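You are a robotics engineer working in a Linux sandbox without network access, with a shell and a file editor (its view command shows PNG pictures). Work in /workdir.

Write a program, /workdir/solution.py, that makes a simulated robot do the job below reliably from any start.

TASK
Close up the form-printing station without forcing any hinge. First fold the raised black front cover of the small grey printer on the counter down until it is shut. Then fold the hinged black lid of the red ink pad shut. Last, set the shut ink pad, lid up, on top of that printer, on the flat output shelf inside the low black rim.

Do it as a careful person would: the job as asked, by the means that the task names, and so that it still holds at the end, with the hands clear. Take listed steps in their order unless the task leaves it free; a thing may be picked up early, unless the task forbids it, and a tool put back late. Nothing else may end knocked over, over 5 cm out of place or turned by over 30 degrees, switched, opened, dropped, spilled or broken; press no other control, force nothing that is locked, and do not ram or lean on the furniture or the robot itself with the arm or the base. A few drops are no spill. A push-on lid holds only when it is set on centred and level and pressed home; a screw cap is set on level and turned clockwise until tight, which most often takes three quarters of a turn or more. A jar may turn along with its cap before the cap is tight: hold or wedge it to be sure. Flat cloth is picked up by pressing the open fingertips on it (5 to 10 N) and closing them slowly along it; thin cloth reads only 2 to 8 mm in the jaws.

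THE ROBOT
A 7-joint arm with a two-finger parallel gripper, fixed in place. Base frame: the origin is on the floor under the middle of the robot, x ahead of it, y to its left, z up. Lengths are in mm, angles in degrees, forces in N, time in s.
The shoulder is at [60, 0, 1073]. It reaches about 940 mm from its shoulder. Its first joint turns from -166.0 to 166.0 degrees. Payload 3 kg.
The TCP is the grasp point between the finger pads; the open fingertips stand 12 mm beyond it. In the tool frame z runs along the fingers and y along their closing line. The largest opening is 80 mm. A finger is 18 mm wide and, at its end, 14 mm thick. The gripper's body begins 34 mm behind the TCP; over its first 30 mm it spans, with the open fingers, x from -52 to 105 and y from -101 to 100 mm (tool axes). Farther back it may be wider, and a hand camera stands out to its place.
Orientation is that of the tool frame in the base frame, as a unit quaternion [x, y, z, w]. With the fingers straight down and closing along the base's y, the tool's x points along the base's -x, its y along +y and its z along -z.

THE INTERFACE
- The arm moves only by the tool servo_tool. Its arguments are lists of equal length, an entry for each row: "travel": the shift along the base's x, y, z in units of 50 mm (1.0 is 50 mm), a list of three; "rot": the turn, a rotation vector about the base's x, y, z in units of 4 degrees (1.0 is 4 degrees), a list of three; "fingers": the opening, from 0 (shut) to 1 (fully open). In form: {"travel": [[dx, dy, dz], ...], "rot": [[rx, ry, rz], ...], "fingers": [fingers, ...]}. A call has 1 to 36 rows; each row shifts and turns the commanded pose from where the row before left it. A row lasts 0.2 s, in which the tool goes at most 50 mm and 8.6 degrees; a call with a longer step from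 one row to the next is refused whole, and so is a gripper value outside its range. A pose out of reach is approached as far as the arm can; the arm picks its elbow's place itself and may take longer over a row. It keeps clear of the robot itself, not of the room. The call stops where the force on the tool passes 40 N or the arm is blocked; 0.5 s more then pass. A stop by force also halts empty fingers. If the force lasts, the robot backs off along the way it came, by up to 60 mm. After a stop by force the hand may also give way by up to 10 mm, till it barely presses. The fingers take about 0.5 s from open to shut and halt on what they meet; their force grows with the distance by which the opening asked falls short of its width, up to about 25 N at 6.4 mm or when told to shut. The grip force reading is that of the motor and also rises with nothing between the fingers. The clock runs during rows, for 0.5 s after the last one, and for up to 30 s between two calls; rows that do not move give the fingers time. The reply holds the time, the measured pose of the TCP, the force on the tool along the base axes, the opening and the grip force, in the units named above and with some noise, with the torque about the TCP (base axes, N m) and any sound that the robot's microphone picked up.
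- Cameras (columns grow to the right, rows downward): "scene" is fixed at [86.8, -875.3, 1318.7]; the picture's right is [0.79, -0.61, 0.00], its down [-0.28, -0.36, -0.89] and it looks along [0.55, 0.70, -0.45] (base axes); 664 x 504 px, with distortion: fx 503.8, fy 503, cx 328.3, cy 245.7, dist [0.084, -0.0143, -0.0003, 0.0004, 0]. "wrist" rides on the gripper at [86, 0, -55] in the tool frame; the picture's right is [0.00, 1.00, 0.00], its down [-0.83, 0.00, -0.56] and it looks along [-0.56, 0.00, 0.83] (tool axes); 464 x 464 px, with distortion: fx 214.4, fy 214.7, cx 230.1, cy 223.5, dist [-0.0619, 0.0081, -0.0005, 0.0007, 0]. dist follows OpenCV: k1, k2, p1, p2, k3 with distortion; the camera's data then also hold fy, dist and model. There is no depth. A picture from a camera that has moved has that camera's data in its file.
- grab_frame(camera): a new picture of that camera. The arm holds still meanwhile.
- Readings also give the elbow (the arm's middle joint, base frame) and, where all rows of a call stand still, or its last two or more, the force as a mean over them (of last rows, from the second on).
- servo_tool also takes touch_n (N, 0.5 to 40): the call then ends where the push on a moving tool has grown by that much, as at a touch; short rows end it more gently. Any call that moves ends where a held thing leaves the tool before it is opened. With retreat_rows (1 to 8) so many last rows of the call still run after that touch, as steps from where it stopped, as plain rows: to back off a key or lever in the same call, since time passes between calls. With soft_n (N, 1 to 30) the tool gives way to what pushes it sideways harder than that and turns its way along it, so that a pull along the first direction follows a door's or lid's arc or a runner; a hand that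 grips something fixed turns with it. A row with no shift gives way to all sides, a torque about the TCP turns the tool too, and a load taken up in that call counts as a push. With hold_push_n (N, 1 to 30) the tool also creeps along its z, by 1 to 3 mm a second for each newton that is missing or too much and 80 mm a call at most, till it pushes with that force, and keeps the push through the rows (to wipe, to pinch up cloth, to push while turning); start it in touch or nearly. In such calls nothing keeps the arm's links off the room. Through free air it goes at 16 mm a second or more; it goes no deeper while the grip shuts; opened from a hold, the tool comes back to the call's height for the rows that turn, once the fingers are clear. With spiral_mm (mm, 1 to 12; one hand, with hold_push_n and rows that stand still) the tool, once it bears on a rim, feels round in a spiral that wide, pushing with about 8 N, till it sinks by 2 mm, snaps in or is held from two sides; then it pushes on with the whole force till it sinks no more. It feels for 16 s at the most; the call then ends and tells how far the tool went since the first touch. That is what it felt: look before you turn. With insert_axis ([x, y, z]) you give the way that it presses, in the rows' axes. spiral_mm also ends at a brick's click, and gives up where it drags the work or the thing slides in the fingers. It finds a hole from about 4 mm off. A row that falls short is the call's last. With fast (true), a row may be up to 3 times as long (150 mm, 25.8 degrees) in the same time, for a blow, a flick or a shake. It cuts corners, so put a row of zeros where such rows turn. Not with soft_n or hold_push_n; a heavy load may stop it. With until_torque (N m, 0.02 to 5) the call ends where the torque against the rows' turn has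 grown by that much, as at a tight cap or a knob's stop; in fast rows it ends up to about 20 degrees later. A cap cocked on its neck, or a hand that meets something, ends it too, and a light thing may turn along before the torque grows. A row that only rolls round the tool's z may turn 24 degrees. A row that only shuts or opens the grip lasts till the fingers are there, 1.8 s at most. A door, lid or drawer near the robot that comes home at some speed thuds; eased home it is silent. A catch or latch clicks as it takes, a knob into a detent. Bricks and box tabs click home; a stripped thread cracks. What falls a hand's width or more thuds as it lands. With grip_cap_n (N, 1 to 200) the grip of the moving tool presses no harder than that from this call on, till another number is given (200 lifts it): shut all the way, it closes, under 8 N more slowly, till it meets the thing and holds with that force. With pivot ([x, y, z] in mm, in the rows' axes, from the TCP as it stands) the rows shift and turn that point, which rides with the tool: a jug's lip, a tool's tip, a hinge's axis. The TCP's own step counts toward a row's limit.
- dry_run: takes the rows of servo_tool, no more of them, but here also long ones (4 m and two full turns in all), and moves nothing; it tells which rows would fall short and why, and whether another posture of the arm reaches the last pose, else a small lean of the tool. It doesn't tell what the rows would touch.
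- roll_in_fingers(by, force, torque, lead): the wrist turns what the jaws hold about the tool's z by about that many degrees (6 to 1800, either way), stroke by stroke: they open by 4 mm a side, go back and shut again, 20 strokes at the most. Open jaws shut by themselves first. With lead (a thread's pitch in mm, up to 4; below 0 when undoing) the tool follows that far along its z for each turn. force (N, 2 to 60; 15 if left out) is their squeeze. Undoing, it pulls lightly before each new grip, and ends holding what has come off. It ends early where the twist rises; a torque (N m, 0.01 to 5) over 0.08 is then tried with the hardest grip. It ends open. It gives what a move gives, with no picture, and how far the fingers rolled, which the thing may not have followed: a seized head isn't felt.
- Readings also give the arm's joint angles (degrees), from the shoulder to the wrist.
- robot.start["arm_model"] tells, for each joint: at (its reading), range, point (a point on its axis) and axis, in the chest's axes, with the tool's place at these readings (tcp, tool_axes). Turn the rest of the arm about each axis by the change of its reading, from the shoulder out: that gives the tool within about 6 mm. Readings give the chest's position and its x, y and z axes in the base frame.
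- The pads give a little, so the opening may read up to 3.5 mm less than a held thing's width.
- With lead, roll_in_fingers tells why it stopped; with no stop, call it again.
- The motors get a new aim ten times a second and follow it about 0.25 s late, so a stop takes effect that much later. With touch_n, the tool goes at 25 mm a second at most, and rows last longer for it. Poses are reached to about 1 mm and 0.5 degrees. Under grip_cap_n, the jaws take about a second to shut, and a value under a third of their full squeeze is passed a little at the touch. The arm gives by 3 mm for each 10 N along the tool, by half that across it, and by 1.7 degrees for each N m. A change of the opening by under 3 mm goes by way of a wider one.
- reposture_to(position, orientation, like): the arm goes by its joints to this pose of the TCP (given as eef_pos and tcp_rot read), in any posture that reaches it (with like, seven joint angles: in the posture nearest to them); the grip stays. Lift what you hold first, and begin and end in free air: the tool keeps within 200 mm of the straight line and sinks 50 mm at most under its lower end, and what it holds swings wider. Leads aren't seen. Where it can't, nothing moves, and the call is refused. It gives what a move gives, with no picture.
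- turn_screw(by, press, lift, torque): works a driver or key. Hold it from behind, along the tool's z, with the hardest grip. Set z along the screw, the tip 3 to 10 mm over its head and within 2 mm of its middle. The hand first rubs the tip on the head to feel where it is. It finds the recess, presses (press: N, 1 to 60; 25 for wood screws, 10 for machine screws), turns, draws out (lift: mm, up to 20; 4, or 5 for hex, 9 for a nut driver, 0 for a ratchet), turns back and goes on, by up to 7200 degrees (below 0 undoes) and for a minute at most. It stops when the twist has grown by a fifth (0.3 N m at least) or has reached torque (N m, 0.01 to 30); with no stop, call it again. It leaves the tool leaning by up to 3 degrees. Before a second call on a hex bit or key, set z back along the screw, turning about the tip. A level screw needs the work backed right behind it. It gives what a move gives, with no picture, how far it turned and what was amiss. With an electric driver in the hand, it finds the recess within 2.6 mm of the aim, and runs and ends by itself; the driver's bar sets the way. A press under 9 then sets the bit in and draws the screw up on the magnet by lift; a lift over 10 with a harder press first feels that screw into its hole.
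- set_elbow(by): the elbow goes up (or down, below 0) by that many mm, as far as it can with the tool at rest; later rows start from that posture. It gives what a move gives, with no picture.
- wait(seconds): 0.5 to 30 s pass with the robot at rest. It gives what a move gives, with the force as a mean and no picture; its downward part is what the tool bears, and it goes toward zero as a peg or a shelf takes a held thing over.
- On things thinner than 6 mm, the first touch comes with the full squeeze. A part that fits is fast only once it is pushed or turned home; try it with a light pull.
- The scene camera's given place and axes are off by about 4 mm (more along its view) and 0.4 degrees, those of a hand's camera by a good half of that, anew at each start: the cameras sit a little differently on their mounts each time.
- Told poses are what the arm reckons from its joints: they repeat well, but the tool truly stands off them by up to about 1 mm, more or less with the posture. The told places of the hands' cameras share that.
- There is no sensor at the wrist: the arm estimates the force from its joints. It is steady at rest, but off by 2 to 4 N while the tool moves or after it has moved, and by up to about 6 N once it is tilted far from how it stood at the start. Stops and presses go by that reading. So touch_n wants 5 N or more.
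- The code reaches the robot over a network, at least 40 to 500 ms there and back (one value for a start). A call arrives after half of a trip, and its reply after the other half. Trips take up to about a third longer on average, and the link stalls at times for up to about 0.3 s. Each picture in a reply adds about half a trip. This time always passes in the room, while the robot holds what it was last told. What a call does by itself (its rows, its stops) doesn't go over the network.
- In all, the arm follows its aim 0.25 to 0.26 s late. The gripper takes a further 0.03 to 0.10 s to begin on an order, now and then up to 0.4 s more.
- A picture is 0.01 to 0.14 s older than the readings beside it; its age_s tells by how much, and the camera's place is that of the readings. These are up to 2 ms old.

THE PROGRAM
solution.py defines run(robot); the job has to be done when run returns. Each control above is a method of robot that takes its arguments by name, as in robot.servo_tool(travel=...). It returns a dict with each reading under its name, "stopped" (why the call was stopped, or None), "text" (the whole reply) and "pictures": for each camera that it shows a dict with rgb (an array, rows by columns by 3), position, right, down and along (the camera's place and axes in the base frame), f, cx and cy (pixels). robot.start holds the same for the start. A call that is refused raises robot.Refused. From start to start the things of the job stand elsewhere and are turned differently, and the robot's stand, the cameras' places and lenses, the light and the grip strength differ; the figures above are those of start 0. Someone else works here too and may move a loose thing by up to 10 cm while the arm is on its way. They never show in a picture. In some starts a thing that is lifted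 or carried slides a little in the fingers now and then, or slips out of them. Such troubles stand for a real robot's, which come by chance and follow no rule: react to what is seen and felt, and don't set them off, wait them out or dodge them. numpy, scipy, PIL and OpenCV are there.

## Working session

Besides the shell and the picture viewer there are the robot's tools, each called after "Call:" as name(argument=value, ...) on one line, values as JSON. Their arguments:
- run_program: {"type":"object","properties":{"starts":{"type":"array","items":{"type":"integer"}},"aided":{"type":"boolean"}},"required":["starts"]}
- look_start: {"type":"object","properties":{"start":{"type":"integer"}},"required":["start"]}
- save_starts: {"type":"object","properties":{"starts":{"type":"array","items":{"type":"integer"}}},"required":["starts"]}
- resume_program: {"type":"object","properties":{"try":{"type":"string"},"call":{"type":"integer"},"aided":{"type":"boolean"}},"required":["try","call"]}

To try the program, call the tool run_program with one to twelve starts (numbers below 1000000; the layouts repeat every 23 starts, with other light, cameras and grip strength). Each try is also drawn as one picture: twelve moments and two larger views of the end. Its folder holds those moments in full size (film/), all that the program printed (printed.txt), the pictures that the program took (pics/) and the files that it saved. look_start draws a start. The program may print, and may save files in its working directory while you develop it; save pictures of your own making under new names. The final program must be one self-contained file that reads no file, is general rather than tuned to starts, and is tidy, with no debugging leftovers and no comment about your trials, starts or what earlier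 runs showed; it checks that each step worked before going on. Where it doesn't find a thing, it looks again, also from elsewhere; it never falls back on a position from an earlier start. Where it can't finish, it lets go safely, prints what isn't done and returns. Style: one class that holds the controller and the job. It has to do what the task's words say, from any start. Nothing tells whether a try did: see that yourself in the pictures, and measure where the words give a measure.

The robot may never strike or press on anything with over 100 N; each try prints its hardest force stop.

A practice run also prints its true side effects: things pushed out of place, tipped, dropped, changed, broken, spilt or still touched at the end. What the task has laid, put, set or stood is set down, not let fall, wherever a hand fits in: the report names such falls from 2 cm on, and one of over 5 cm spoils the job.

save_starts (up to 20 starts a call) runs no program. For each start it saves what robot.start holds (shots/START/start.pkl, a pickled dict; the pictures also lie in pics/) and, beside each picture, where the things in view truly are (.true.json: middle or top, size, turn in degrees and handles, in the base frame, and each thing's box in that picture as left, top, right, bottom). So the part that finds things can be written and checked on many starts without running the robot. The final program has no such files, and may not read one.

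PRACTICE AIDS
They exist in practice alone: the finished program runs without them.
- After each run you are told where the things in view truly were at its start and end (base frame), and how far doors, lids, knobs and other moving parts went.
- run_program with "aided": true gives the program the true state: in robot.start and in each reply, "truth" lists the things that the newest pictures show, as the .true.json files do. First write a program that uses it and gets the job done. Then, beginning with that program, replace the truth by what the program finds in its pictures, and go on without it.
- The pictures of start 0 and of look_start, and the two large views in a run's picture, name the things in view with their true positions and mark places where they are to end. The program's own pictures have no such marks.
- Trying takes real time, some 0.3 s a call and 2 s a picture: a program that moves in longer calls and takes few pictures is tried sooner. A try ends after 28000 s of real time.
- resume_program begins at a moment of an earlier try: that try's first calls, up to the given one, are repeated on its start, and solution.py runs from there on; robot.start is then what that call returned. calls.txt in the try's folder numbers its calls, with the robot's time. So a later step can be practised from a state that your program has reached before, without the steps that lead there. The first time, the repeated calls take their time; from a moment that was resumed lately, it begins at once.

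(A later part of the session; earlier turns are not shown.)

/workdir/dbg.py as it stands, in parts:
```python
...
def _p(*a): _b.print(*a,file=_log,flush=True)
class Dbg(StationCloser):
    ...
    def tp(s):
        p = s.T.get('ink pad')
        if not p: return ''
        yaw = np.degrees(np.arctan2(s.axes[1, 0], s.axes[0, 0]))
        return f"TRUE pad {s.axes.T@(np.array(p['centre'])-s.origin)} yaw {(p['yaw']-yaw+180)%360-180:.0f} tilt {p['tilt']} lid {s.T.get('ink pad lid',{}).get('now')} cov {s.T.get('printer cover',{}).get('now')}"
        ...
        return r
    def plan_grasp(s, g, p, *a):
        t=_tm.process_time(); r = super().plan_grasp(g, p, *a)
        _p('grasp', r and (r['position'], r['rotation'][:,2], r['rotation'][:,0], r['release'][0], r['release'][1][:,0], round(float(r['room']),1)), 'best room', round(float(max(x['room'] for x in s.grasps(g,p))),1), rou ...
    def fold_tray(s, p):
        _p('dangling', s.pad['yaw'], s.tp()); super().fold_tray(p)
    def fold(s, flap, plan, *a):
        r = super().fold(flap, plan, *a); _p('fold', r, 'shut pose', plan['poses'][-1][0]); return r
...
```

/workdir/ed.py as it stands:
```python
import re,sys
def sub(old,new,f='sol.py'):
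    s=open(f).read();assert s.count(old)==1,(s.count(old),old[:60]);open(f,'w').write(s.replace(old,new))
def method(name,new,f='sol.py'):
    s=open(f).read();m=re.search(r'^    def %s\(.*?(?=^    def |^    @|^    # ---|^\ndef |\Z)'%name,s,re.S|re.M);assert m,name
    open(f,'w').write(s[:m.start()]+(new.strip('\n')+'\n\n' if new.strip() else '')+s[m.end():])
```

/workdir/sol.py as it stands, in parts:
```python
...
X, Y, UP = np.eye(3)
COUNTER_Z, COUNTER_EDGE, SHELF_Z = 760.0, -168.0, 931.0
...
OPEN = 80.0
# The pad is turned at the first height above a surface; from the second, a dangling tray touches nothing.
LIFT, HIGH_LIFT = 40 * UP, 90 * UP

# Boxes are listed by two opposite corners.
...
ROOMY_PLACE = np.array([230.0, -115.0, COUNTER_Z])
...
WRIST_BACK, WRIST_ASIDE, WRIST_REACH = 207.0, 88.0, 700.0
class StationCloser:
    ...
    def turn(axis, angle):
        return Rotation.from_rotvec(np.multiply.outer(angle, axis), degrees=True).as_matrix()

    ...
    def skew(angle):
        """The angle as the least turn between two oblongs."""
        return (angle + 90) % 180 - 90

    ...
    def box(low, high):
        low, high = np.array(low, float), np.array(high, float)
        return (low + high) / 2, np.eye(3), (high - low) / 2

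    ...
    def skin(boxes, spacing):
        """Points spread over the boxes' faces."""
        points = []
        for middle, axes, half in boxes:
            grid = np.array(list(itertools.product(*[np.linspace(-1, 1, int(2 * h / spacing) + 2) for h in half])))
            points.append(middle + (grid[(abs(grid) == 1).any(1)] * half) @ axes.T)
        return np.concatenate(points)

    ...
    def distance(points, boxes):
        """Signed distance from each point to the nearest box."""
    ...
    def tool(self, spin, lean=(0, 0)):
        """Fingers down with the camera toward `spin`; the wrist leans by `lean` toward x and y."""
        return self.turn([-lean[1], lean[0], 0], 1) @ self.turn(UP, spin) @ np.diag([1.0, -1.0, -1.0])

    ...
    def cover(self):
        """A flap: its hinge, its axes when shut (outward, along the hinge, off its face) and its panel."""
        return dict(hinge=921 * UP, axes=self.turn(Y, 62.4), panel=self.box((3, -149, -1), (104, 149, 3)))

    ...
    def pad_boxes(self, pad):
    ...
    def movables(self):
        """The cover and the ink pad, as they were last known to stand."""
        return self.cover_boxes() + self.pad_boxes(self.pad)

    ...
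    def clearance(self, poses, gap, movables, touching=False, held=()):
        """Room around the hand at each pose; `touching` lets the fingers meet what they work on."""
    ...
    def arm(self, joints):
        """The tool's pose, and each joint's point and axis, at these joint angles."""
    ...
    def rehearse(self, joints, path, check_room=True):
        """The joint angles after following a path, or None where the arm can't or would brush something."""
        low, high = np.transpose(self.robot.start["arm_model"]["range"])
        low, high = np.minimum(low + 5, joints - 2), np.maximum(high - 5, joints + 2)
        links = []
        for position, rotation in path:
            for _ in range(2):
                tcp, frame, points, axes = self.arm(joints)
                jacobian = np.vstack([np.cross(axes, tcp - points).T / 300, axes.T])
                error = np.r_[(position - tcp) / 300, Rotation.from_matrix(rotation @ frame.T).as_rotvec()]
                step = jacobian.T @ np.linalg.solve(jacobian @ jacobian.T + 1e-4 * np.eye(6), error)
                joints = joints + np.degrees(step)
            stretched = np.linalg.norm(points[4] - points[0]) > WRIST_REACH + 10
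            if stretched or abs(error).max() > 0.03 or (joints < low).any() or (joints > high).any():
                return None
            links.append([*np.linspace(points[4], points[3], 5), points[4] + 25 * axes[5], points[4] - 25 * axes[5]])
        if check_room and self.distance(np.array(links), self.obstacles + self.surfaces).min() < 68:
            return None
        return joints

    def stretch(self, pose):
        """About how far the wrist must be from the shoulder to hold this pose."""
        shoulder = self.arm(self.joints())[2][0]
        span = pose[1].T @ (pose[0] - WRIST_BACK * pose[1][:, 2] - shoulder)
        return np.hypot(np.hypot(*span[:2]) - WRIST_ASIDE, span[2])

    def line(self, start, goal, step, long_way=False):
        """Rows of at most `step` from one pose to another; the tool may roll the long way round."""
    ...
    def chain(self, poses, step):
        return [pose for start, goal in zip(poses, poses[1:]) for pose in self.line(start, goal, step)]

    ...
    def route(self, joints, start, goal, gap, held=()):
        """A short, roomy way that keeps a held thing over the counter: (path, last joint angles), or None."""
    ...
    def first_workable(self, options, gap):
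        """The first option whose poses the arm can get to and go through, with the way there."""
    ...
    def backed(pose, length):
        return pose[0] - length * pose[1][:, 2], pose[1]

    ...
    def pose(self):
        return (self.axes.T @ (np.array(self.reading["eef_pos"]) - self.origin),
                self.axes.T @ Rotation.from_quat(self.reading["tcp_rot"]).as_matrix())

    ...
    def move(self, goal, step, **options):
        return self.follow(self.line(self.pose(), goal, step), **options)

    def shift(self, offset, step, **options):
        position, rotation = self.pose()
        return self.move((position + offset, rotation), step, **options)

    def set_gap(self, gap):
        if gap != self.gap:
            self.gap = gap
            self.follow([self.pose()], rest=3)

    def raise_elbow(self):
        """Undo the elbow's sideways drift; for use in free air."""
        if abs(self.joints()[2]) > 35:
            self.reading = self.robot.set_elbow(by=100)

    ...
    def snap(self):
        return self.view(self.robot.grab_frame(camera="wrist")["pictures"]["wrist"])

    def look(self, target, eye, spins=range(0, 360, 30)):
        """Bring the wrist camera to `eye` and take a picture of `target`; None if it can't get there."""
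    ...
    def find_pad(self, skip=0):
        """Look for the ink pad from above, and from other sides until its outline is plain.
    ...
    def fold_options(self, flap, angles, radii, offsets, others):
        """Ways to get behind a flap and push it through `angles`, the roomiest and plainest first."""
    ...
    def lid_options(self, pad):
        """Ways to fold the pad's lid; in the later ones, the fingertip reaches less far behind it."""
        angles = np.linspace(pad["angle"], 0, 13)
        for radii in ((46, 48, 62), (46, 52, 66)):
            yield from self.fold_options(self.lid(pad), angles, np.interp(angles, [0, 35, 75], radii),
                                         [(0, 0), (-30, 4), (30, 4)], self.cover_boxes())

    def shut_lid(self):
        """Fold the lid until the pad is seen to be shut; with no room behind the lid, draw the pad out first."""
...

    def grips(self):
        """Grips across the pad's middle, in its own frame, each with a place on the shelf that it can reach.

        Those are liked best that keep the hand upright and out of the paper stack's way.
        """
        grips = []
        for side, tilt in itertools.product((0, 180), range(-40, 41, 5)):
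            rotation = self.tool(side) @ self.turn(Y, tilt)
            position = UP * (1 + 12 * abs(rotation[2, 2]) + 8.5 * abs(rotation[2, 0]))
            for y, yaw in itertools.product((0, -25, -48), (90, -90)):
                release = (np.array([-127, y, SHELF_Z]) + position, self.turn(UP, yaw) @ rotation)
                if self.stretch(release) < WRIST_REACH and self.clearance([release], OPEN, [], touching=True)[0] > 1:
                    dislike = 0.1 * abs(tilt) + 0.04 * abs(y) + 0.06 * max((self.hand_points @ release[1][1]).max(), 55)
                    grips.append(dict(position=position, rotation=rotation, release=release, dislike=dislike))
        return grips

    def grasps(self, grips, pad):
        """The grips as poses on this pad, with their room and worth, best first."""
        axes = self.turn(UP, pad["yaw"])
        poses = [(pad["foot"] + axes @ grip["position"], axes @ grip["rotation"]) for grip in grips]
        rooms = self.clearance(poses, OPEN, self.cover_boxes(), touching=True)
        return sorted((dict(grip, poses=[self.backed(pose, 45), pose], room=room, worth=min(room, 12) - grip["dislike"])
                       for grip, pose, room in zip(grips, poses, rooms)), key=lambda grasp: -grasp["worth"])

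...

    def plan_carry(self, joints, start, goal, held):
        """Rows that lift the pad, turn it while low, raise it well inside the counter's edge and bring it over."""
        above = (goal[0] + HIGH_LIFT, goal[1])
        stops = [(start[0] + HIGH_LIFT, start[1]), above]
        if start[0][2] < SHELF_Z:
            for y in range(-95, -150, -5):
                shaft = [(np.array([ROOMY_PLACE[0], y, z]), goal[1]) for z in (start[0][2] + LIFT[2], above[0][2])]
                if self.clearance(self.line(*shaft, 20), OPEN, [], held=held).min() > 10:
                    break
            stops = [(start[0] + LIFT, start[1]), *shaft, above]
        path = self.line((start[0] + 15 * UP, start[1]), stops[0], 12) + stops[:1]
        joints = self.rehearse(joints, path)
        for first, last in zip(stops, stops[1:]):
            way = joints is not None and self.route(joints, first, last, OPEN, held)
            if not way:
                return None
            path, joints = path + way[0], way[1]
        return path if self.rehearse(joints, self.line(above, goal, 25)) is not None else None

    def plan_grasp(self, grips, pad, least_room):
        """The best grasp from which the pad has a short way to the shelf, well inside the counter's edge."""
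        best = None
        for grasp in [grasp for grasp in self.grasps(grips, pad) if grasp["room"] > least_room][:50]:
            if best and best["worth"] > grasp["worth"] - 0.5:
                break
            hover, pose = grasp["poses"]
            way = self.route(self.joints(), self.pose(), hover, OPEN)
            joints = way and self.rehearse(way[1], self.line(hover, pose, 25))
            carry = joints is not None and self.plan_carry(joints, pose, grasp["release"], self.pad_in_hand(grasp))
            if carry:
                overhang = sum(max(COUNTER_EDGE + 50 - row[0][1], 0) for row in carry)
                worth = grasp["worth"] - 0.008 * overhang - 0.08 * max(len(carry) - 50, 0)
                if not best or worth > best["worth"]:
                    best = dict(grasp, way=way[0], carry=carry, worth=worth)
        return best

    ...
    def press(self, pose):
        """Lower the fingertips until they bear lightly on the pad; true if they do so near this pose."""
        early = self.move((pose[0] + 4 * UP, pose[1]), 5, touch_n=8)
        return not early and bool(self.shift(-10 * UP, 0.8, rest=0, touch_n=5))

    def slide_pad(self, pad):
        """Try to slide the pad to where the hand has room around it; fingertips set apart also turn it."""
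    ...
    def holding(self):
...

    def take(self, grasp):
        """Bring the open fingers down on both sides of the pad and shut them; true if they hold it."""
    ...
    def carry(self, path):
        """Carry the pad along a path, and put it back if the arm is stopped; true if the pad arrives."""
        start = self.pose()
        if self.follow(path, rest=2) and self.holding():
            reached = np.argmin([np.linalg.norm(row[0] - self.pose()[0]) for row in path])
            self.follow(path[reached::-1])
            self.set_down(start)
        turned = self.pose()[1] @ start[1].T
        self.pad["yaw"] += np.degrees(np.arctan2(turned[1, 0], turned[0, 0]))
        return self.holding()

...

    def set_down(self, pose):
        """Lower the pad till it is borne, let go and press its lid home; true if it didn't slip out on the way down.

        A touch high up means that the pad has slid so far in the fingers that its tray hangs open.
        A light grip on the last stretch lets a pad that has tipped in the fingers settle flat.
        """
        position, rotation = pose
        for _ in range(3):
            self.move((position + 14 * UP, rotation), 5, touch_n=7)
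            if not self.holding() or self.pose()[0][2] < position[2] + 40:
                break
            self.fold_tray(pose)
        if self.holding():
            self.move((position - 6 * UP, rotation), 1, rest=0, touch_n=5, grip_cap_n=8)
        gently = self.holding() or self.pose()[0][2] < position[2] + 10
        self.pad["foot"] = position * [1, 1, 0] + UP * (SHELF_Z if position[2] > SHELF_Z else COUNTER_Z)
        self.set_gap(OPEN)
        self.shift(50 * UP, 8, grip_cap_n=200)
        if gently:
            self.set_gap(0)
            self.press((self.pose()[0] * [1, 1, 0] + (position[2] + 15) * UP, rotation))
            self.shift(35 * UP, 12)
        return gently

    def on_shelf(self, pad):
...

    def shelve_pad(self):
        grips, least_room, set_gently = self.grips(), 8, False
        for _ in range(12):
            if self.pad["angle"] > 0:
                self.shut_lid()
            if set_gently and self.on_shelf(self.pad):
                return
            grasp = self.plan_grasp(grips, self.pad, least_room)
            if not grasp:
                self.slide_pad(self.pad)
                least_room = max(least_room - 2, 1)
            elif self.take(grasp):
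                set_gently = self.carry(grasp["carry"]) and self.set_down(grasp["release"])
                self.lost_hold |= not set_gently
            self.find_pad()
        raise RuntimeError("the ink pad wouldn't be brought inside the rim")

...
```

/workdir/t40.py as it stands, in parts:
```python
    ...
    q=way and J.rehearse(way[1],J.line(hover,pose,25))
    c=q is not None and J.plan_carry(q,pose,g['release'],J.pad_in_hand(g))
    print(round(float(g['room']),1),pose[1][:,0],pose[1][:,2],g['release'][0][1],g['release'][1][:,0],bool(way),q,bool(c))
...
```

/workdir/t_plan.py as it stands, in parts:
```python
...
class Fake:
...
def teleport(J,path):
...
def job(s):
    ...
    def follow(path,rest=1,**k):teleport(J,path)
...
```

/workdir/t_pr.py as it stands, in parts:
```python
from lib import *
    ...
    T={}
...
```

```bash
cd /workdir && export OMP_NUM_THREADS=1 OPENBLAS_NUM_THREADS=1; cat > e50.py <<'E'
from ed import *
sub('''# The pad is turned at the first height above a surface; from the second, a dangling tray touches nothing.
LIFT, HIGH_LIFT = 40 * UP, 90 * UP
''','''# How high the pad is carried over the counter while it is turned, and over the printer.
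COUNTER_LIFT, SHELF_LIFT = 40 * UP, 30 * UP
''')
sub('''    def raise_elbow(self):
''','''    def straighten_wrist(self):
        """Bring back a wrist that has bent over the wrong way, from where no straight move leads to a grip."""
        joints = self.joints()
        if joints[5] < 5 and abs(joints[4]) > 60:
            plain = np.array([joints[0], 0, joints[2], 135, 0, 50, joints[6]])
            path = [self.arm(between)[:2] for between in np.linspace(joints, plain, 36)[1:]]
            if self.clearance(path, self.gap, self.movables()).min() > 15:
                self.follow(self.chain([self.pose(), *path], 40), rest=2)

    def raise_elbow(self):
''')
sub('''            return None
        return self.snap()
''','''            return None
        view = self.snap()
        self.straighten_wrist()
        return view
''')
method('grips','''
    def grips(self):
        """Grips across the pad's middle, in its own frame, each with a place on the shelf that it can reach.

        Those are liked best that keep the hand upright and out of the paper stack's way.
        """
        grips = []
        for side, tilt in itertools.product((0, 180), range(-40, 41, 5)):
            rotation = self.tool(side) @ self.turn(Y, tilt)
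            position = UP * (1 + 12 * abs(rotation[2, 2]) + 8.5 * abs(rotation[2, 0]))
            for y, yaw in itertools.product((0, -25, -48), (90, -90)):
                release = (np.array([-127, y, SHELF_Z]) + position, self.turn(UP, yaw) @ rotation)
                if self.stretch(release) < WRIST_REACH and self.clearance([release], OPEN, [], touching=True)[0] > 1:
                    dislike = 0.1 * abs(tilt) + 0.04 * abs(y) + 0.06 * max((self.hand_points @ release[1][1]).max(), 55)
                    grips.append(dict(position=position, rotation=rotation, release=release, dislike=dislike,
                                      hinge_first=yaw > 0))
        return grips
''')
method('plan_carry','''
    def plan_carry(self, joints, start, goal, held):
        """Rows that lift the pad, turn it while low, raise it well inside the counter's edge and bring it over."""
        above = (goal[0] + SHELF_LIFT, goal[1])
        stops = [(start[0] + SHELF_LIFT, start[1]), above]
        if start[0][2] < SHELF_Z:
            levels = start[0][2] + COUNTER_LIFT[2], above[0][2]
            for y in range(-95, -150, -5):
                shaft = [(np.array([ROOMY_PLACE[0], y, z]), goal[1]) for z in levels]
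                if self.clearance(self.line(*shaft, 20), OPEN, [], held=held).min() > 10:
                    break
            stops = [(start[0] + COUNTER_LIFT, start[1]), *shaft, (above[0] + 60 * X, goal[1]), above]
        path = self.line((start[0] + 15 * UP, start[1]), stops[0], 12) + stops[:1]
        joints = self.rehearse(joints, path)
        for first, last in zip(stops, stops[1:]):
            way = joints is not None and self.route(joints, first, last, OPEN, held)
            if not way:
                return None
            path, joints = path + way[0], way[1]
        return path if self.rehearse(joints, self.line(above, goal, 25)) is not None else None
''')
E
python3 e50.py; cat > mc2.py <<'E'
from t_plan import *
seed=int(sys.argv[1]);N=int(sys.argv[2])
def grasping(J):
    G=J.grips();L=[g for g in G if g['hinge_first']];out='';t=time.time()
    for k in range(4):
        J.look(C,C+[0,-65,240]) or print('NOLOOK');g=J.plan_grasp(L,J.pad,8-2*k)
        if g:break
        a=J.plan_grasp([g for g in G if not g['hinge_first']],J.pad,8-2*k)
        J.slide_pad(J.pad);out+=f"slid{J.gap}{'(T)' if a else ''} "
    out+=f"grasp {g and round(g['room'])}"
    if g:
        c=np.array([p for p,R in g['carry']]);R=g['release'][1]
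        out+=f" rel y{g['release'][0][1]:.0f} cam{R[1,0]:.1f} tilt{R[1,2]:.2f} lowy {c[c[:,2]<830,1].min():.0f} highy {c[c[:,2]>830,1].min():.0f} maxz {c[:,2].max():.0f} n {len(c)} t{time.time()-t:.1f}"
    return out
for i in range(seed,seed+N):
    rng=np.random.default_rng(i);s=i%23;J,pad=job(s)
    while i>=23:
        pad=dict(foot=np.array([rng.uniform(150,300),rng.uniform(-135,-30),760]),yaw=rng.uniform(-180,180),angle=105)
        P=J.skin(J.pad_boxes(pad),10);P=P[P[:,2]>761]
        if J.distance(P,J.obstacles+[J.box((0,-150,760),(121,175,820))]).min()>4:break
    out=f"{i} s{s} {pad['foot'][:2].round()} {(pad['yaw']+180)%360-180:.0f} "
    try:
        J.look(np.array([-20,-70,931]),np.array([-20,-200,1180.]),[-90])
        J.cover_angle=100;a=np.linspace(108,0,13);P=J.first_workable(J.fold_options(J.cover(),a,np.linspace(68,58,13),[(-110,0)],[J.box(*sol.PAD_ROOM)]),0)
        teleport(J,P['way']+J.chain(P['poses']+[J.backed(P['poses'][-1],45)],20));J.cover_angle=0
        J.look(C,C+[0,-65,240]);J.pad=pad
        any(J.look(pad['foot']+35*UP,pad['foot']+e) for e in sol.LID_EYES)
        P=J.first_workable(J.lid_options(pad),0);out+=f"lid {P and round(P['room'])} "
        if P:teleport(J,P['way']+J.chain(P['poses']+[J.backed(P['poses'][-1],45)],20))
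        pad['angle']=0;J.pad_stayed=lambda t:True;mv=J.shift;J.shift=lambda o,st,**k:(mv(o,st),k.get('touch_n'))[1]
        out+=grasping(J)
    except Exception as e: out+=f'ERR {e!r}'
    print(out,flush=True)
E
(timeout 560 python3 mc2.py 0 12 > a.txt &  timeout 560 python3 mc2.py 12 11 > b.txt; wait); cat a.txt b.txt
```

```text
0 s0 [216. -79.] -46 lid 11 slid0 grasp 12 rel y0 cam-1.0 tilt0.00 lowy -115 highy -100 maxz 974 n 70 t2.3
1 s1 [ 226. -109.] 10 lid 14 grasp 15 rel y-48 cam0.9 tilt0.50 lowy -110 highy -110 maxz 977 n 42 t0.7
2 s2 [201. -87.] -67 lid 14 slid0 slid70 grasp 13 rel y-48 cam0.8 tilt0.57 lowy -115 highy -100 maxz 977 n 46 t1.6
3 s3 [231. -91.] 168 lid 14 slid70 grasp 18 rel y-48 cam1.0 tilt0.26 lowy -130 highy -130 maxz 976 n 71 t2.9
4 s4 [ 203. -105.] -66 lid 14 slid0 slid70 grasp 19 rel y0 cam0.9 tilt0.42 lowy -115 highy -115 maxz 976 n 46 t1.3
5 s5 [ 227. -125.] 174 lid 11 grasp 8 rel y0 cam0.8 tilt0.57 lowy -125 highy -100 maxz 977 n 92 t2.9
6 s6 [ 253. -122.] -93 lid 11 slid70 grasp 17 rel y-25 cam1.0 tilt0.17 lowy -135 highy -135 maxz 975 n 73 t2.8
7 s7 [229. -78.] -56 lid 13 slid0 grasp 6 rel y-25 cam-1.0 tilt0.09 lowy -115 highy -100 maxz 975 n 67 t3.7
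8 s8 [232. -76.] 91 lid 11 slid0 slid70 grasp 11 rel y-48 cam1.0 tilt0.17 lowy -135 highy -135 maxz 975 n 69 t3.0
9 s9 [223. -98.] 116 lid 8 slid0 slid70 grasp 15 rel y-48 cam0.9 tilt0.34 lowy -125 highy -125 maxz 976 n 69 t7.1
10 s10 [220. -88.] 106 lid 12 slid0 slid70 grasp 17 rel y-25 cam-1.0 tilt-0.09 lowy -115 highy -100 maxz 975 n 48 t1.3
11 s11 [212. -95.] 167 lid 13 slid0 grasp 18 rel y-48 cam1.0 tilt0.26 lowy -130 highy -130 maxz 976 n 71 t3.4
12 s12 [221. -94.] 1 lid 7 slid0 grasp 19 rel y0 cam0.9 tilt0.42 lowy -115 highy -115 maxz 976 n 46 t2.6
13 s13 [ 202. -110.] -79 lid 5 slid0 slid70 grasp 11 rel y-25 cam-1.0 tilt-0.09 lowy -115 highy -100 maxz 975 n 46 t2.2
14 s14 [223. -87.] 155 lid 14 slid0 grasp 17 rel y-48 cam1.0 tilt0.26 lowy -130 highy -130 maxz 976 n 73 t3.1
15 s15 [230. -57.] 164 lid 14 slid0 grasp 19 rel y-48 cam1.0 tilt0.26 lowy -130 highy -130 maxz 976 n 72 t3.7
16 s16 [221. -91.] -172 lid 14 slid0 grasp 9 rel y-48 cam0.9 tilt0.34 lowy -125 highy -125 maxz 976 n 67 t2.9
17 s17 [ 198. -126.] -1 lid 5 slid0 grasp 14 rel y0 cam0.8 tilt0.57 lowy -115 highy -100 maxz 977 n 49 t2.0
18 s18 [213. -91.] 85 lid 7 slid0 slid70 grasp 9 rel y-48 cam0.9 tilt0.34 lowy -125 highy -125 maxz 976 n 43 t1.6
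19 s19 [191. -92.] -109 lid 14 slid0 slid70 grasp 18 rel y-48 cam1.0 tilt0.26 lowy -130 highy -130 maxz 976 n 70 t5.5
20 s20 [ 214. -117.] 63 lid 10 slid0 slid70 grasp 14 rel y0 cam0.8 tilt0.57 lowy -115 highy -100 maxz 977 n 49 t1.8
21 s21 [ 204. -128.] -180 lid 13 grasp 32 rel y-48 cam0.9 tilt0.34 lowy -128 highy -125 maxz 976 n 68 t3.2
22 s22 [ 214. -123.] 160 lid 14 grasp 23 rel y0 cam-1.0 tilt0.00 lowy -123 highy -100 maxz 974 n 46 t0.3
```

```bash
cd /workdir && export OMP_NUM_THREADS=1 OPENBLAS_NUM_THREADS=1; cat > e51.py <<'E'
from ed import *
sub('''# How high the pad is carried over the counter while it is turned, and over the printer.
COUNTER_LIFT, SHELF_LIFT = 40 * UP, 30 * UP
''','''# How high the pad is carried over a surface, and from how high it is eased down.
LIFT, HOVER = 40 * UP, 15 * UP
''')
method('grips','''
    def grips(self, yaw):
        """Grips across the pad's middle, in its own frame, that can set it on the shelf with this heading.

        Those are liked best that keep the hand upright and out of the paper stack's way.
        """
        grips = []
        for side, tilt, y in itertools.product((0, 180), range(-40, 41, 5), (0, -25, -48)):
            rotation = self.tool(side) @ self.turn(Y, tilt)
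            position = UP * (1 + 12 * abs(rotation[2, 2]) + 8.5 * abs(rotation[2, 0]))
            release = (np.array([-127, y, SHELF_Z]) + position, self.turn(UP, yaw) @ rotation)
            if self.stretch(release) < WRIST_REACH and self.clearance([release], OPEN, [], touching=True)[0] > 1:
                dislike = 0.1 * abs(tilt) + 0.04 * abs(y) + 0.06 * max((self.hand_points @ release[1][1]).max(), 55)
                grips.append(dict(position=position, rotation=rotation, release=release, dislike=dislike))
        return grips
''')
method('plan_carry','''
    def plan_carry(self, joints, start, goal, held):
        """Rows that lift the pad, turn it while low, raise it well inside the counter's edge and bring it over."""
        between = []
        if start[0][2] < SHELF_Z:
            for y in range(-95, -150, -5):
                shaft = [(np.array([ROOMY_PLACE[0], y, end[0][2]]) + LIFT, goal[1]) for end in (start, goal)]
                if self.clearance(self.line(*shaft, 20), OPEN, [], held=held).min() > 10:
                    break
            between = [*shaft, (goal[0] + LIFT + 60 * X, goal[1])]
        stops = [(start[0] + LIFT, start[1]), *between, (goal[0] + HOVER, goal[1])]
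        path = self.line((start[0] + HOVER, start[1]), stops[0], 12) + stops[:1]
        joints = self.rehearse(joints, path)
        for first, last in zip(stops, stops[1:]):
            way = joints is not None and self.route(joints, first, last, OPEN, held)
            if not way:
                return None
            path, joints = path + way[0], way[1]
        return path if self.rehearse(joints, [goal]) is not None else None
''')
sub('''    def plan_grasp(self, grips, pad, least_room):
        """The best grasp from which the pad has a short way to the shelf, well inside the counter's edge."""
        best = None
        for grasp in [grasp for grasp in self.grasps(grips, pad) if grasp["room"] > least_room][:50]:
''','''    def plan_grasp(self, pad, yaw, least_room):
        """The best grasp from which the pad has a short way to the shelf, well inside the counter's edge."""
        best = None
        for grasp in [grasp for grasp in self.grasps(self.grips(yaw), pad) if grasp["room"] > least_room]:
''')
method('fold_tray','')
method('set_down','''
    def set_down(self, pose):
        """Lower the pad till it is borne, let go and press its lid home; true if it didn't slip out on the way down.

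        A light grip lets a pad that has tipped in the fingers settle flat.
        """
        position, rotation = pose
        self.move((position - 6 * UP, rotation), 1, rest=0, touch_n=5, grip_cap_n=8)
        gently = self.holding() or self.pose()[0][2] < position[2] + 10
        self.pad["foot"] = position * [1, 1, 0] + UP * (SHELF_Z if position[2] > SHELF_Z else COUNTER_Z)
        self.set_gap(OPEN)
        self.shift(50 * UP, 8, grip_cap_n=200)
        if gently:
            self.set_gap(0)
            self.press((self.pose()[0] * [1, 1, 0] + (position[2] + 15) * UP, rotation))
            self.shift(35 * UP, 12)
        return gently
''')
method('shelve_pad','''
    def choose_grasp(self, pad, least_room):
        """On the printer, the pad is turned the least. From the counter it goes hinge first if it can.

        Should its tray then sag out of the grip, the printer's edge folds it up again.
        """
        if pad["foot"][2] > COUNTER_Z:
            return self.plan_grasp(pad, pad["yaw"] - self.skew(pad["yaw"] - 90), least_room)
        return self.plan_grasp(pad, 90, least_room) or least_room < 3 and self.plan_grasp(pad, -90, least_room)

    def shelve_pad(self):
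        least_room, set_gently = 8, False
        for _ in range(12):
            if self.pad["angle"] > 0:
                self.shut_lid()
            if set_gently and self.on_shelf(self.pad):
                return
            grasp = self.choose_grasp(self.pad, least_room)
            if not grasp:
                self.slide_pad(self.pad)
                least_room = max(least_room - 2, 1)
            elif self.take(grasp):
                set_gently = self.carry(grasp["carry"]) and self.set_down(grasp["release"])
                self.lost_hold |= not set_gently
            self.find_pad()
        raise RuntimeError("the ink pad wouldn't be brought inside the rim")
''')
sub('''    def plan_grasp(s, g, p, *a):
        t=_tm.process_time(); r = super().plan_grasp(g, p, *a)
        _p('grasp', r and (r['position'], r['rotation'][:,2], r['rotation'][:,0], r['release'][0], r['release'][1][:,0], round(float(r['room']),1)), 'best room', round(float(max(x['room'] for x in s.grasps(g,p))),1), round(_tm.process_time()-t,1),'s'); return r
    def fold_tray(s, p):
        _p('dangling', s.pad['yaw'], s.tp()); super().fold_tray(p)
''','''    def plan_grasp(s, p, *a):
        t=_tm.process_time(); r = super().plan_grasp(p, *a)
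        _p('grasp', a, r and (r['position'], r['rotation'][:,2], r['rotation'][:,0], r['release'][0], r['release'][1][:,0], round(float(r['room']),1), len(r['carry'])), round(_tm.process_time()-t,1),'s'); return r
    def straighten_wrist(s):
        q=s.joints();super().straighten_wrist()
        if q[5]<5 and abs(q[4])>60:_p('wrist',q,s.joints())
''','dbg.py')
sub('''    G=J.grips();L=[g for g in G if g['hinge_first']];out='';t=time.time()''','''    out='';t=time.time()''','mc2.py')
sub('''g=J.plan_grasp(L,J.pad,8-2*k)''','''g=J.plan_grasp(J.pad,90,8-2*k)''','mc2.py')
sub('''a=J.plan_grasp([g for g in G if not g['hinge_first']],J.pad,8-2*k)''','''a=None''','mc2.py')
E
python3 e51.py; (timeout 570 python3 mc2.py 23 40 > a.txt &  timeout 570 python3 mc2.py 63 40 > b.txt; wait); cat a.txt b.txt
```

```text
23 s0 [221. -91.] -54 lid 13 grasp 8 rel y-48 cam-1.0 tilt-0.26 lowy -135 highy -135 maxz 986 n 66 t1.2
24 s1 [ 240. -131.] -60 lid 13 slid70 grasp 14 rel y-25 cam0.8 tilt0.57 lowy -115 highy -100 maxz 987 n 47 t0.5
25 s2 [ 174. -135.] -102 lid 9 slid0 slid70 slid70 slid70 grasp None
26 s3 [ 224. -110.] -156 lid 6 slid0 slid70 grasp 7 rel y-25 cam0.9 tilt0.42 lowy -115 highy -115 maxz 986 n 71 t5.0
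27 s4 [215. -98.] 144 lid 14 grasp 10 rel y-25 cam-1.0 tilt0.17 lowy -98 highy -100 maxz 985 n 42 t0.4
28 s5 [ 202. -116.] 7 lid 13 slid0 grasp 19 rel y-25 cam0.9 tilt0.50 lowy -115 highy -110 maxz 987 n 46 t1.2
29 s6 [ 190. -121.] -173 lid 14 grasp 16 rel y-25 cam-1.0 tilt0.17 lowy -121 highy -100 maxz 985 n 48 t0.7
30 s7 [ 199. -123.] -36 lid 14 grasp 13 rel y0 cam1.0 tilt0.17 lowy -135 highy -135 maxz 985 n 52 t2.4
31 s8 [221. -64.] -166 lid 14 slid0 grasp 10 rel y-48 cam1.0 tilt0.17 lowy -135 highy -135 maxz 985 n 65 t1.7
32 s9 [198. -63.] 170 lid 10 slid0 grasp 18 rel y-48 cam1.0 tilt0.26 lowy -130 highy -130 maxz 986 n 71 t3.4
33 s10 [217. -75.] 147 lid 14 slid0 grasp 19 rel y0 cam-1.0 tilt0.00 lowy -115 highy -100 maxz 984 n 46 t1.2
34 s11 [248. -84.] 104 lid 14 slid0 slid70 grasp 9 rel y-25 cam0.9 tilt0.42 lowy -115 highy -115 maxz 986 n 71 t3.8
35 s12 [201. -87.] 157 lid 14 slid0 grasp 8 rel y-48 cam-1.0 tilt0.09 lowy -115 highy -100 maxz 985 n 45 t3.7
36 s13 [ 192. -114.] -6 lid 14 grasp 14 rel y-48 cam-1.0 tilt-0.17 lowy -120 highy -120 maxz 985 n 45 t1.0
37 s14 [245. -93.] 177 lid 14 slid70 grasp 19 rel y-48 cam0.9 tilt0.34 lowy -125 highy -125 maxz 986 n 70 t3.0
38 s15 [ 223. -109.] 79 lid 8 slid70 grasp 10 rel y-25 cam0.9 tilt0.42 lowy -115 highy -115 maxz 986 n 47 t1.5
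39 s16 [225. -78.] -131 lid 14 slid0 slid70 grasp 18 rel y-48 cam0.9 tilt0.34 lowy -125 highy -125 maxz 986 n 70 t6.8
40 s17 [221. -99.] 37 lid 9 slid0 grasp 8 rel y-48 cam-0.9 tilt0.34 lowy -115 highy -100 maxz 986 n 43 t1.3
41 s18 [ 198. -101.] -90 lid 14 slid0 slid70 grasp 12 rel y0 cam0.8 tilt0.57 lowy -115 highy -100 maxz 987 n 47 t1.6
42 s19 [218. -96.] 154 lid 14 grasp 10 rel y0 cam0.9 tilt0.50 lowy -110 highy -130 maxz 987 n 88 t3.1
43 s20 [ 248. -130.] -173 lid 8 grasp 16 rel y-48 cam1.0 tilt0.26 lowy -130 highy -130 maxz 986 n 66 t0.7
44 s21 [ 229. -114.] -115 lid 14 slid70 grasp 18 rel y-48 cam1.0 tilt0.26 lowy -130 highy -130 maxz 986 n 70 t3.6
45 s22 [236. -80.] 95 lid 12 slid0 slid70 grasp 16 rel y-25 cam-1.0 tilt-0.09 lowy -115 highy -100 maxz 985 n 49 t1.7
46 s0 [ 209. -101.] -89 lid 14 slid0 slid70 grasp 11 rel y-25 cam-1.0 tilt-0.09 lowy -115 highy -100 maxz 985 n 46 t1.8
47 s1 [ 215. -102.] 77 lid 9 slid0 slid70 grasp 9 rel y-48 cam0.9 tilt0.50 lowy -115 highy -110 maxz 987 n 47 t1.8
48 s2 [208. -72.] 5 lid None slid0 grasp 13 rel y-48 cam0.8 tilt0.57 lowy -115 highy -100 maxz 987 n 46 t1.6
49 s3 [244. -66.] -175 lid 14 slid0 grasp 13 rel y-48 cam0.9 tilt0.34 lowy -125 highy -125 maxz 986 n 67 t6.5
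50 s4 [ 199. -122.] -140 lid 14 slid0 grasp 7 rel y-48 cam-1.0 tilt0.09 lowy -115 highy -100 maxz 985 n 54 t2.1
51 s5 [ 241. -111.] -160 lid 7 slid70 grasp 7 rel y-48 cam0.9 tilt0.34 lowy -125 highy -125 maxz 986 n 66 t0.8
52 s6 [242. -75.] 7 lid None slid0 grasp 20 rel y0 cam0.9 tilt0.42 lowy -115 highy -115 maxz 986 n 45 t1.7
53 s7 [ 220. -126.] -154 lid 7 grasp 11 rel y-48 cam-1.0 tilt0.00 lowy -126 highy -100 maxz 984 n 50 t0.4
54 s8 [ 237. -126.] -16 lid 11 grasp 14 rel y0 cam0.9 tilt0.42 lowy -126 highy -115 maxz 986 n 49 t1.4
55 s9 [224. -99.] 37 lid 9 grasp 8 rel y-48 cam1.0 tilt0.26 lowy -130 highy -130 maxz 986 n 36 t0.6
56 s10 [241. -97.] 32 lid 13 grasp 14 rel y0 cam0.9 tilt0.42 lowy -115 highy -115 maxz 986 n 42 t0.9
57 s11 [201. -94.] -124 lid 14 slid0 slid70 grasp 19 rel y-48 cam0.9 tilt0.34 lowy -125 highy -125 maxz 986 n 70 t5.3
58 s12 [ 196. -120.] 10 lid 14 grasp 11 rel y-25 cam1.0 tilt0.17 lowy -135 highy -135 maxz 985 n 44 t0.9
59 s13 [ 207. -115.] -122 lid 14 slid0 grasp 12 rel y0 cam-1.0 tilt0.09 lowy -115 highy -100 maxz 985 n 59 t2.2
60 s14 [ 199. -132.] -160 lid 14 grasp 20 rel y-48 cam0.9 tilt0.34 lowy -132 highy -125 maxz 986 n 65 t5.1
61 s15 [236. -66.] -94 lid 11 slid0 slid70 grasp 18 rel y-48 cam1.0 tilt0.26 lowy -130 highy -130 maxz 986 n 71 t4.5
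(short)(short)(short)(short)(short)(short)(short)(short)(short)(short)(short)(short)(short)(short)(short)(short)(short)(short)(short)(short)(short)(short)(short)(short)62 s16 [185. -48.] -172 lid 9 slid0 slid0 grasp 10 rel y-48 cam0.9 tilt0.34 lowy -125 highy -125 maxz 986 n 67 t4.2
63 s17 [ 226. -114.] -118 lid 7 slid70 grasp 19 rel y-48 cam0.9 tilt0.34 lowy -148 highy -125 maxz 986 n 74 t2.7
64 s18 [234. -82.] 102 lid 12 slid0 slid70 grasp 8 rel y-25 cam0.9 tilt0.42 lowy -115 highy -115 maxz 986 n 71 t4.3
65 s19 [ 192. -130.] -128 lid 7 slid0 slid70 grasp 19 rel y-48 cam0.9 tilt0.34 lowy -125 highy -125 maxz 986 n 70 t4.9
66 s20 [244. -85.] 126 lid 14 slid0 slid70 grasp 18 rel y-48 cam0.9 tilt0.34 lowy -125 highy -125 maxz 986 n 70 t4.9
67 s21 [ 212. -122.] 5 lid 14 grasp 18 rel y-48 cam0.9 tilt0.34 lowy -125 highy -125 maxz 986 n 41 t0.6
68 s22 [ 231. -126.] -105 lid 14 slid70 grasp 15 rel y-25 cam-1.0 tilt-0.09 lowy -115 highy -100 maxz 985 n 46 t1.0
69 s0 [237. -80.] 131 lid 12 slid0 grasp 12 rel y-25 cam-1.0 tilt-0.09 lowy -115 highy -100 maxz 985 n 40 t1.6
70 s1 [ 176. -130.] -95 lid 14 slid0 slid70 grasp 11 rel y-48 cam0.9 tilt0.50 lowy -115 highy -148 maxz 987 n 84 t2.5
71 s2 [188. -80.] 94 lid 7 slid0 slid70 grasp 5 rel y-48 cam0.8 tilt0.57 lowy -148 highy -148 maxz 987 n 85 t1.5
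72 s3 [ 236. -130.] -75 lid 14 slid70 grasp 13 rel y0 cam0.8 tilt0.57 lowy -115 highy -100 maxz 987 n 48 t0.5
73 s4 [ 224. -103.] -83 lid 14 slid70 grasp 20 rel y0 cam0.9 tilt0.42 lowy -115 highy -115 maxz 986 n 45 t0.8
74 s5 [ 165. -114.] -87 lid 11 slid0 slid70 grasp 13 rel y0 cam0.8 tilt0.57 lowy -115 highy -100 maxz 987 n 47 t1.4
75 s6 [210. -65.] 121 lid 13 slid0 slid70 grasp 13 rel y0 cam0.9 tilt0.50 lowy -115 highy -110 maxz 987 n 94 t7.4
76 s7 [ 202. -115.] -160 lid 14 grasp 15 rel y-48 cam-1.0 tilt0.00 lowy -115 highy -100 maxz 984 n 51 t0.5
77 s8 [ 200. -102.] -40 lid None slid0 grasp 9 rel y-48 cam1.0 tilt0.17 lowy -135 highy -135 maxz 985 n 47 t2.1
78 s9 [ 207. -101.] 29 lid 7 slid0 grasp 12 rel y-25 cam0.9 tilt0.42 lowy -115 highy -115 maxz 986 n 41 t1.4
79 s10 [222. -96.] -143 lid 14 grasp 8 rel y-48 cam-1.0 tilt-0.17 lowy -120 highy -120 maxz 985 n 52 t0.5
80 s11 [239. -74.] -99 lid 5 slid0 slid70 grasp 18 rel y-48 cam1.0 tilt0.26 lowy -130 highy -130 maxz 986 n 71 t3.9
81 s12 [ 215. -113.] 148 lid 11 grasp 12 rel y0 cam-1.0 tilt0.26 lowy -113 highy -100 maxz 986 n 44 t0.4
82 s13 [241. -92.] 85 lid 14 slid0 slid70 grasp 11 rel y-25 cam-1.0 tilt-0.09 lowy -115 highy -100 maxz 985 n 49 t1.6
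83 s14 [196. -99.] -91 lid 14 slid0 slid70 grasp 18 rel y-48 cam1.0 tilt0.26 lowy -130 highy -130 maxz 986 n 71 t4.3
84 s15 [ 247. -105.] -78 lid 10 slid70 grasp 13 rel y0 cam0.8 tilt0.57 lowy -115 highy -100 maxz 987 n 47 t0.6
85 s16 [185. -65.] -116 lid 5 slid0 slid70 grasp 19 rel y-48 cam0.9 tilt0.34 lowy -148 highy -125 maxz 986 n 74 t5.6
86 s17 [206. -96.] 106 lid 12 slid0 slid70 grasp 11 rel y-48 cam0.9 tilt0.34 lowy -125 highy -125 maxz 986 n 67 t6.8
87 s18 [222. -90.] -112 lid 14 slid0 slid70 grasp 18 rel y-48 cam1.0 tilt0.26 lowy -130 highy -130 maxz 986 n 70 t6.4
88 s19 [ 176. -102.] -106 lid 5 slid0 slid70 grasp 18 rel y-48 cam1.0 tilt0.26 lowy -130 highy -130 maxz 986 n 70 t6.5
89 s20 [ 190. -103.] 87 lid 4 slid0 slid70 grasp 9 rel y-48 cam0.9 tilt0.34 lowy -125 highy -125 maxz 986 n 43 t1.7
90 s21 [205. -76.] 146 lid 13 slid0 grasp 14 rel y-48 cam1.0 tilt0.26 lowy -130 highy -130 maxz 986 n 74 t1.8
91 s22 [ 236. -115.] 121 lid 8 slid70 grasp 17 rel y-25 cam-1.0 tilt-0.09 lowy -115 highy -100 maxz 985 n 48 t0.9
92 s0 [ 240. -127.] -54 lid 14 slid70 grasp 11 rel y-25 cam-1.0 tilt-0.09 lowy -115 highy -100 maxz 985 n 47 t0.9
93 s1 [215. -65.] -160 lid 10 slid0 slid70 grasp 6 rel y-25 cam0.8 tilt0.57 lowy -148 highy -148 maxz 987 n 86 t2.9
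94 s2 [202. -81.] -122 lid 14 slid0 slid70 grasp 7 rel y-48 cam0.8 tilt0.57 lowy -115 highy -148 maxz 987 n 84 t2.9
95 s3 [207. -92.] -8 lid 4 slid0 grasp 9 rel y-25 cam0.9 tilt0.42 lowy -115 highy -115 maxz 986 n 47 t3.1
96 s4 [223. -79.] 67 lid 7 slid0 slid70 grasp 14 rel y0 cam0.9 tilt0.42 lowy -115 highy -115 maxz 986 n 47 t2.7
97 s5 [ 232. -124.] -164 lid 11 grasp 9 rel y-48 cam0.9 tilt0.34 lowy -125 highy -125 maxz 986 n 66 t0.7
98 s6 [ 194. -126.] -54 lid 14 slid0 grasp 9 rel y-25 cam1.0 tilt0.17 lowy -135 highy -135 maxz 985 n 53 t3.0
99 s7 [226. -76.] 4 lid None slid70 grasp 19 rel y0 cam0.9 tilt0.42 lowy -115 highy -115 maxz 986 n 46 t1.4
100 s8 [211. -94.] -133 lid 14 slid0 grasp 11 rel y-48 cam-1.0 tilt0.17 lowy -130 highy -100 maxz 985 n 58 t2.0
101 s9 [ 239. -104.] 152 lid 12 grasp 13 rel y-48 cam1.0 tilt0.26 lowy -130 highy -130 maxz 986 n 73 t0.9
102 s10 [ 186. -124.] -56 lid 14 slid0 grasp 6 rel y0 cam-1.0 tilt0.09 lowy -115 highy -100 maxz 985 n 58 t1.5
```

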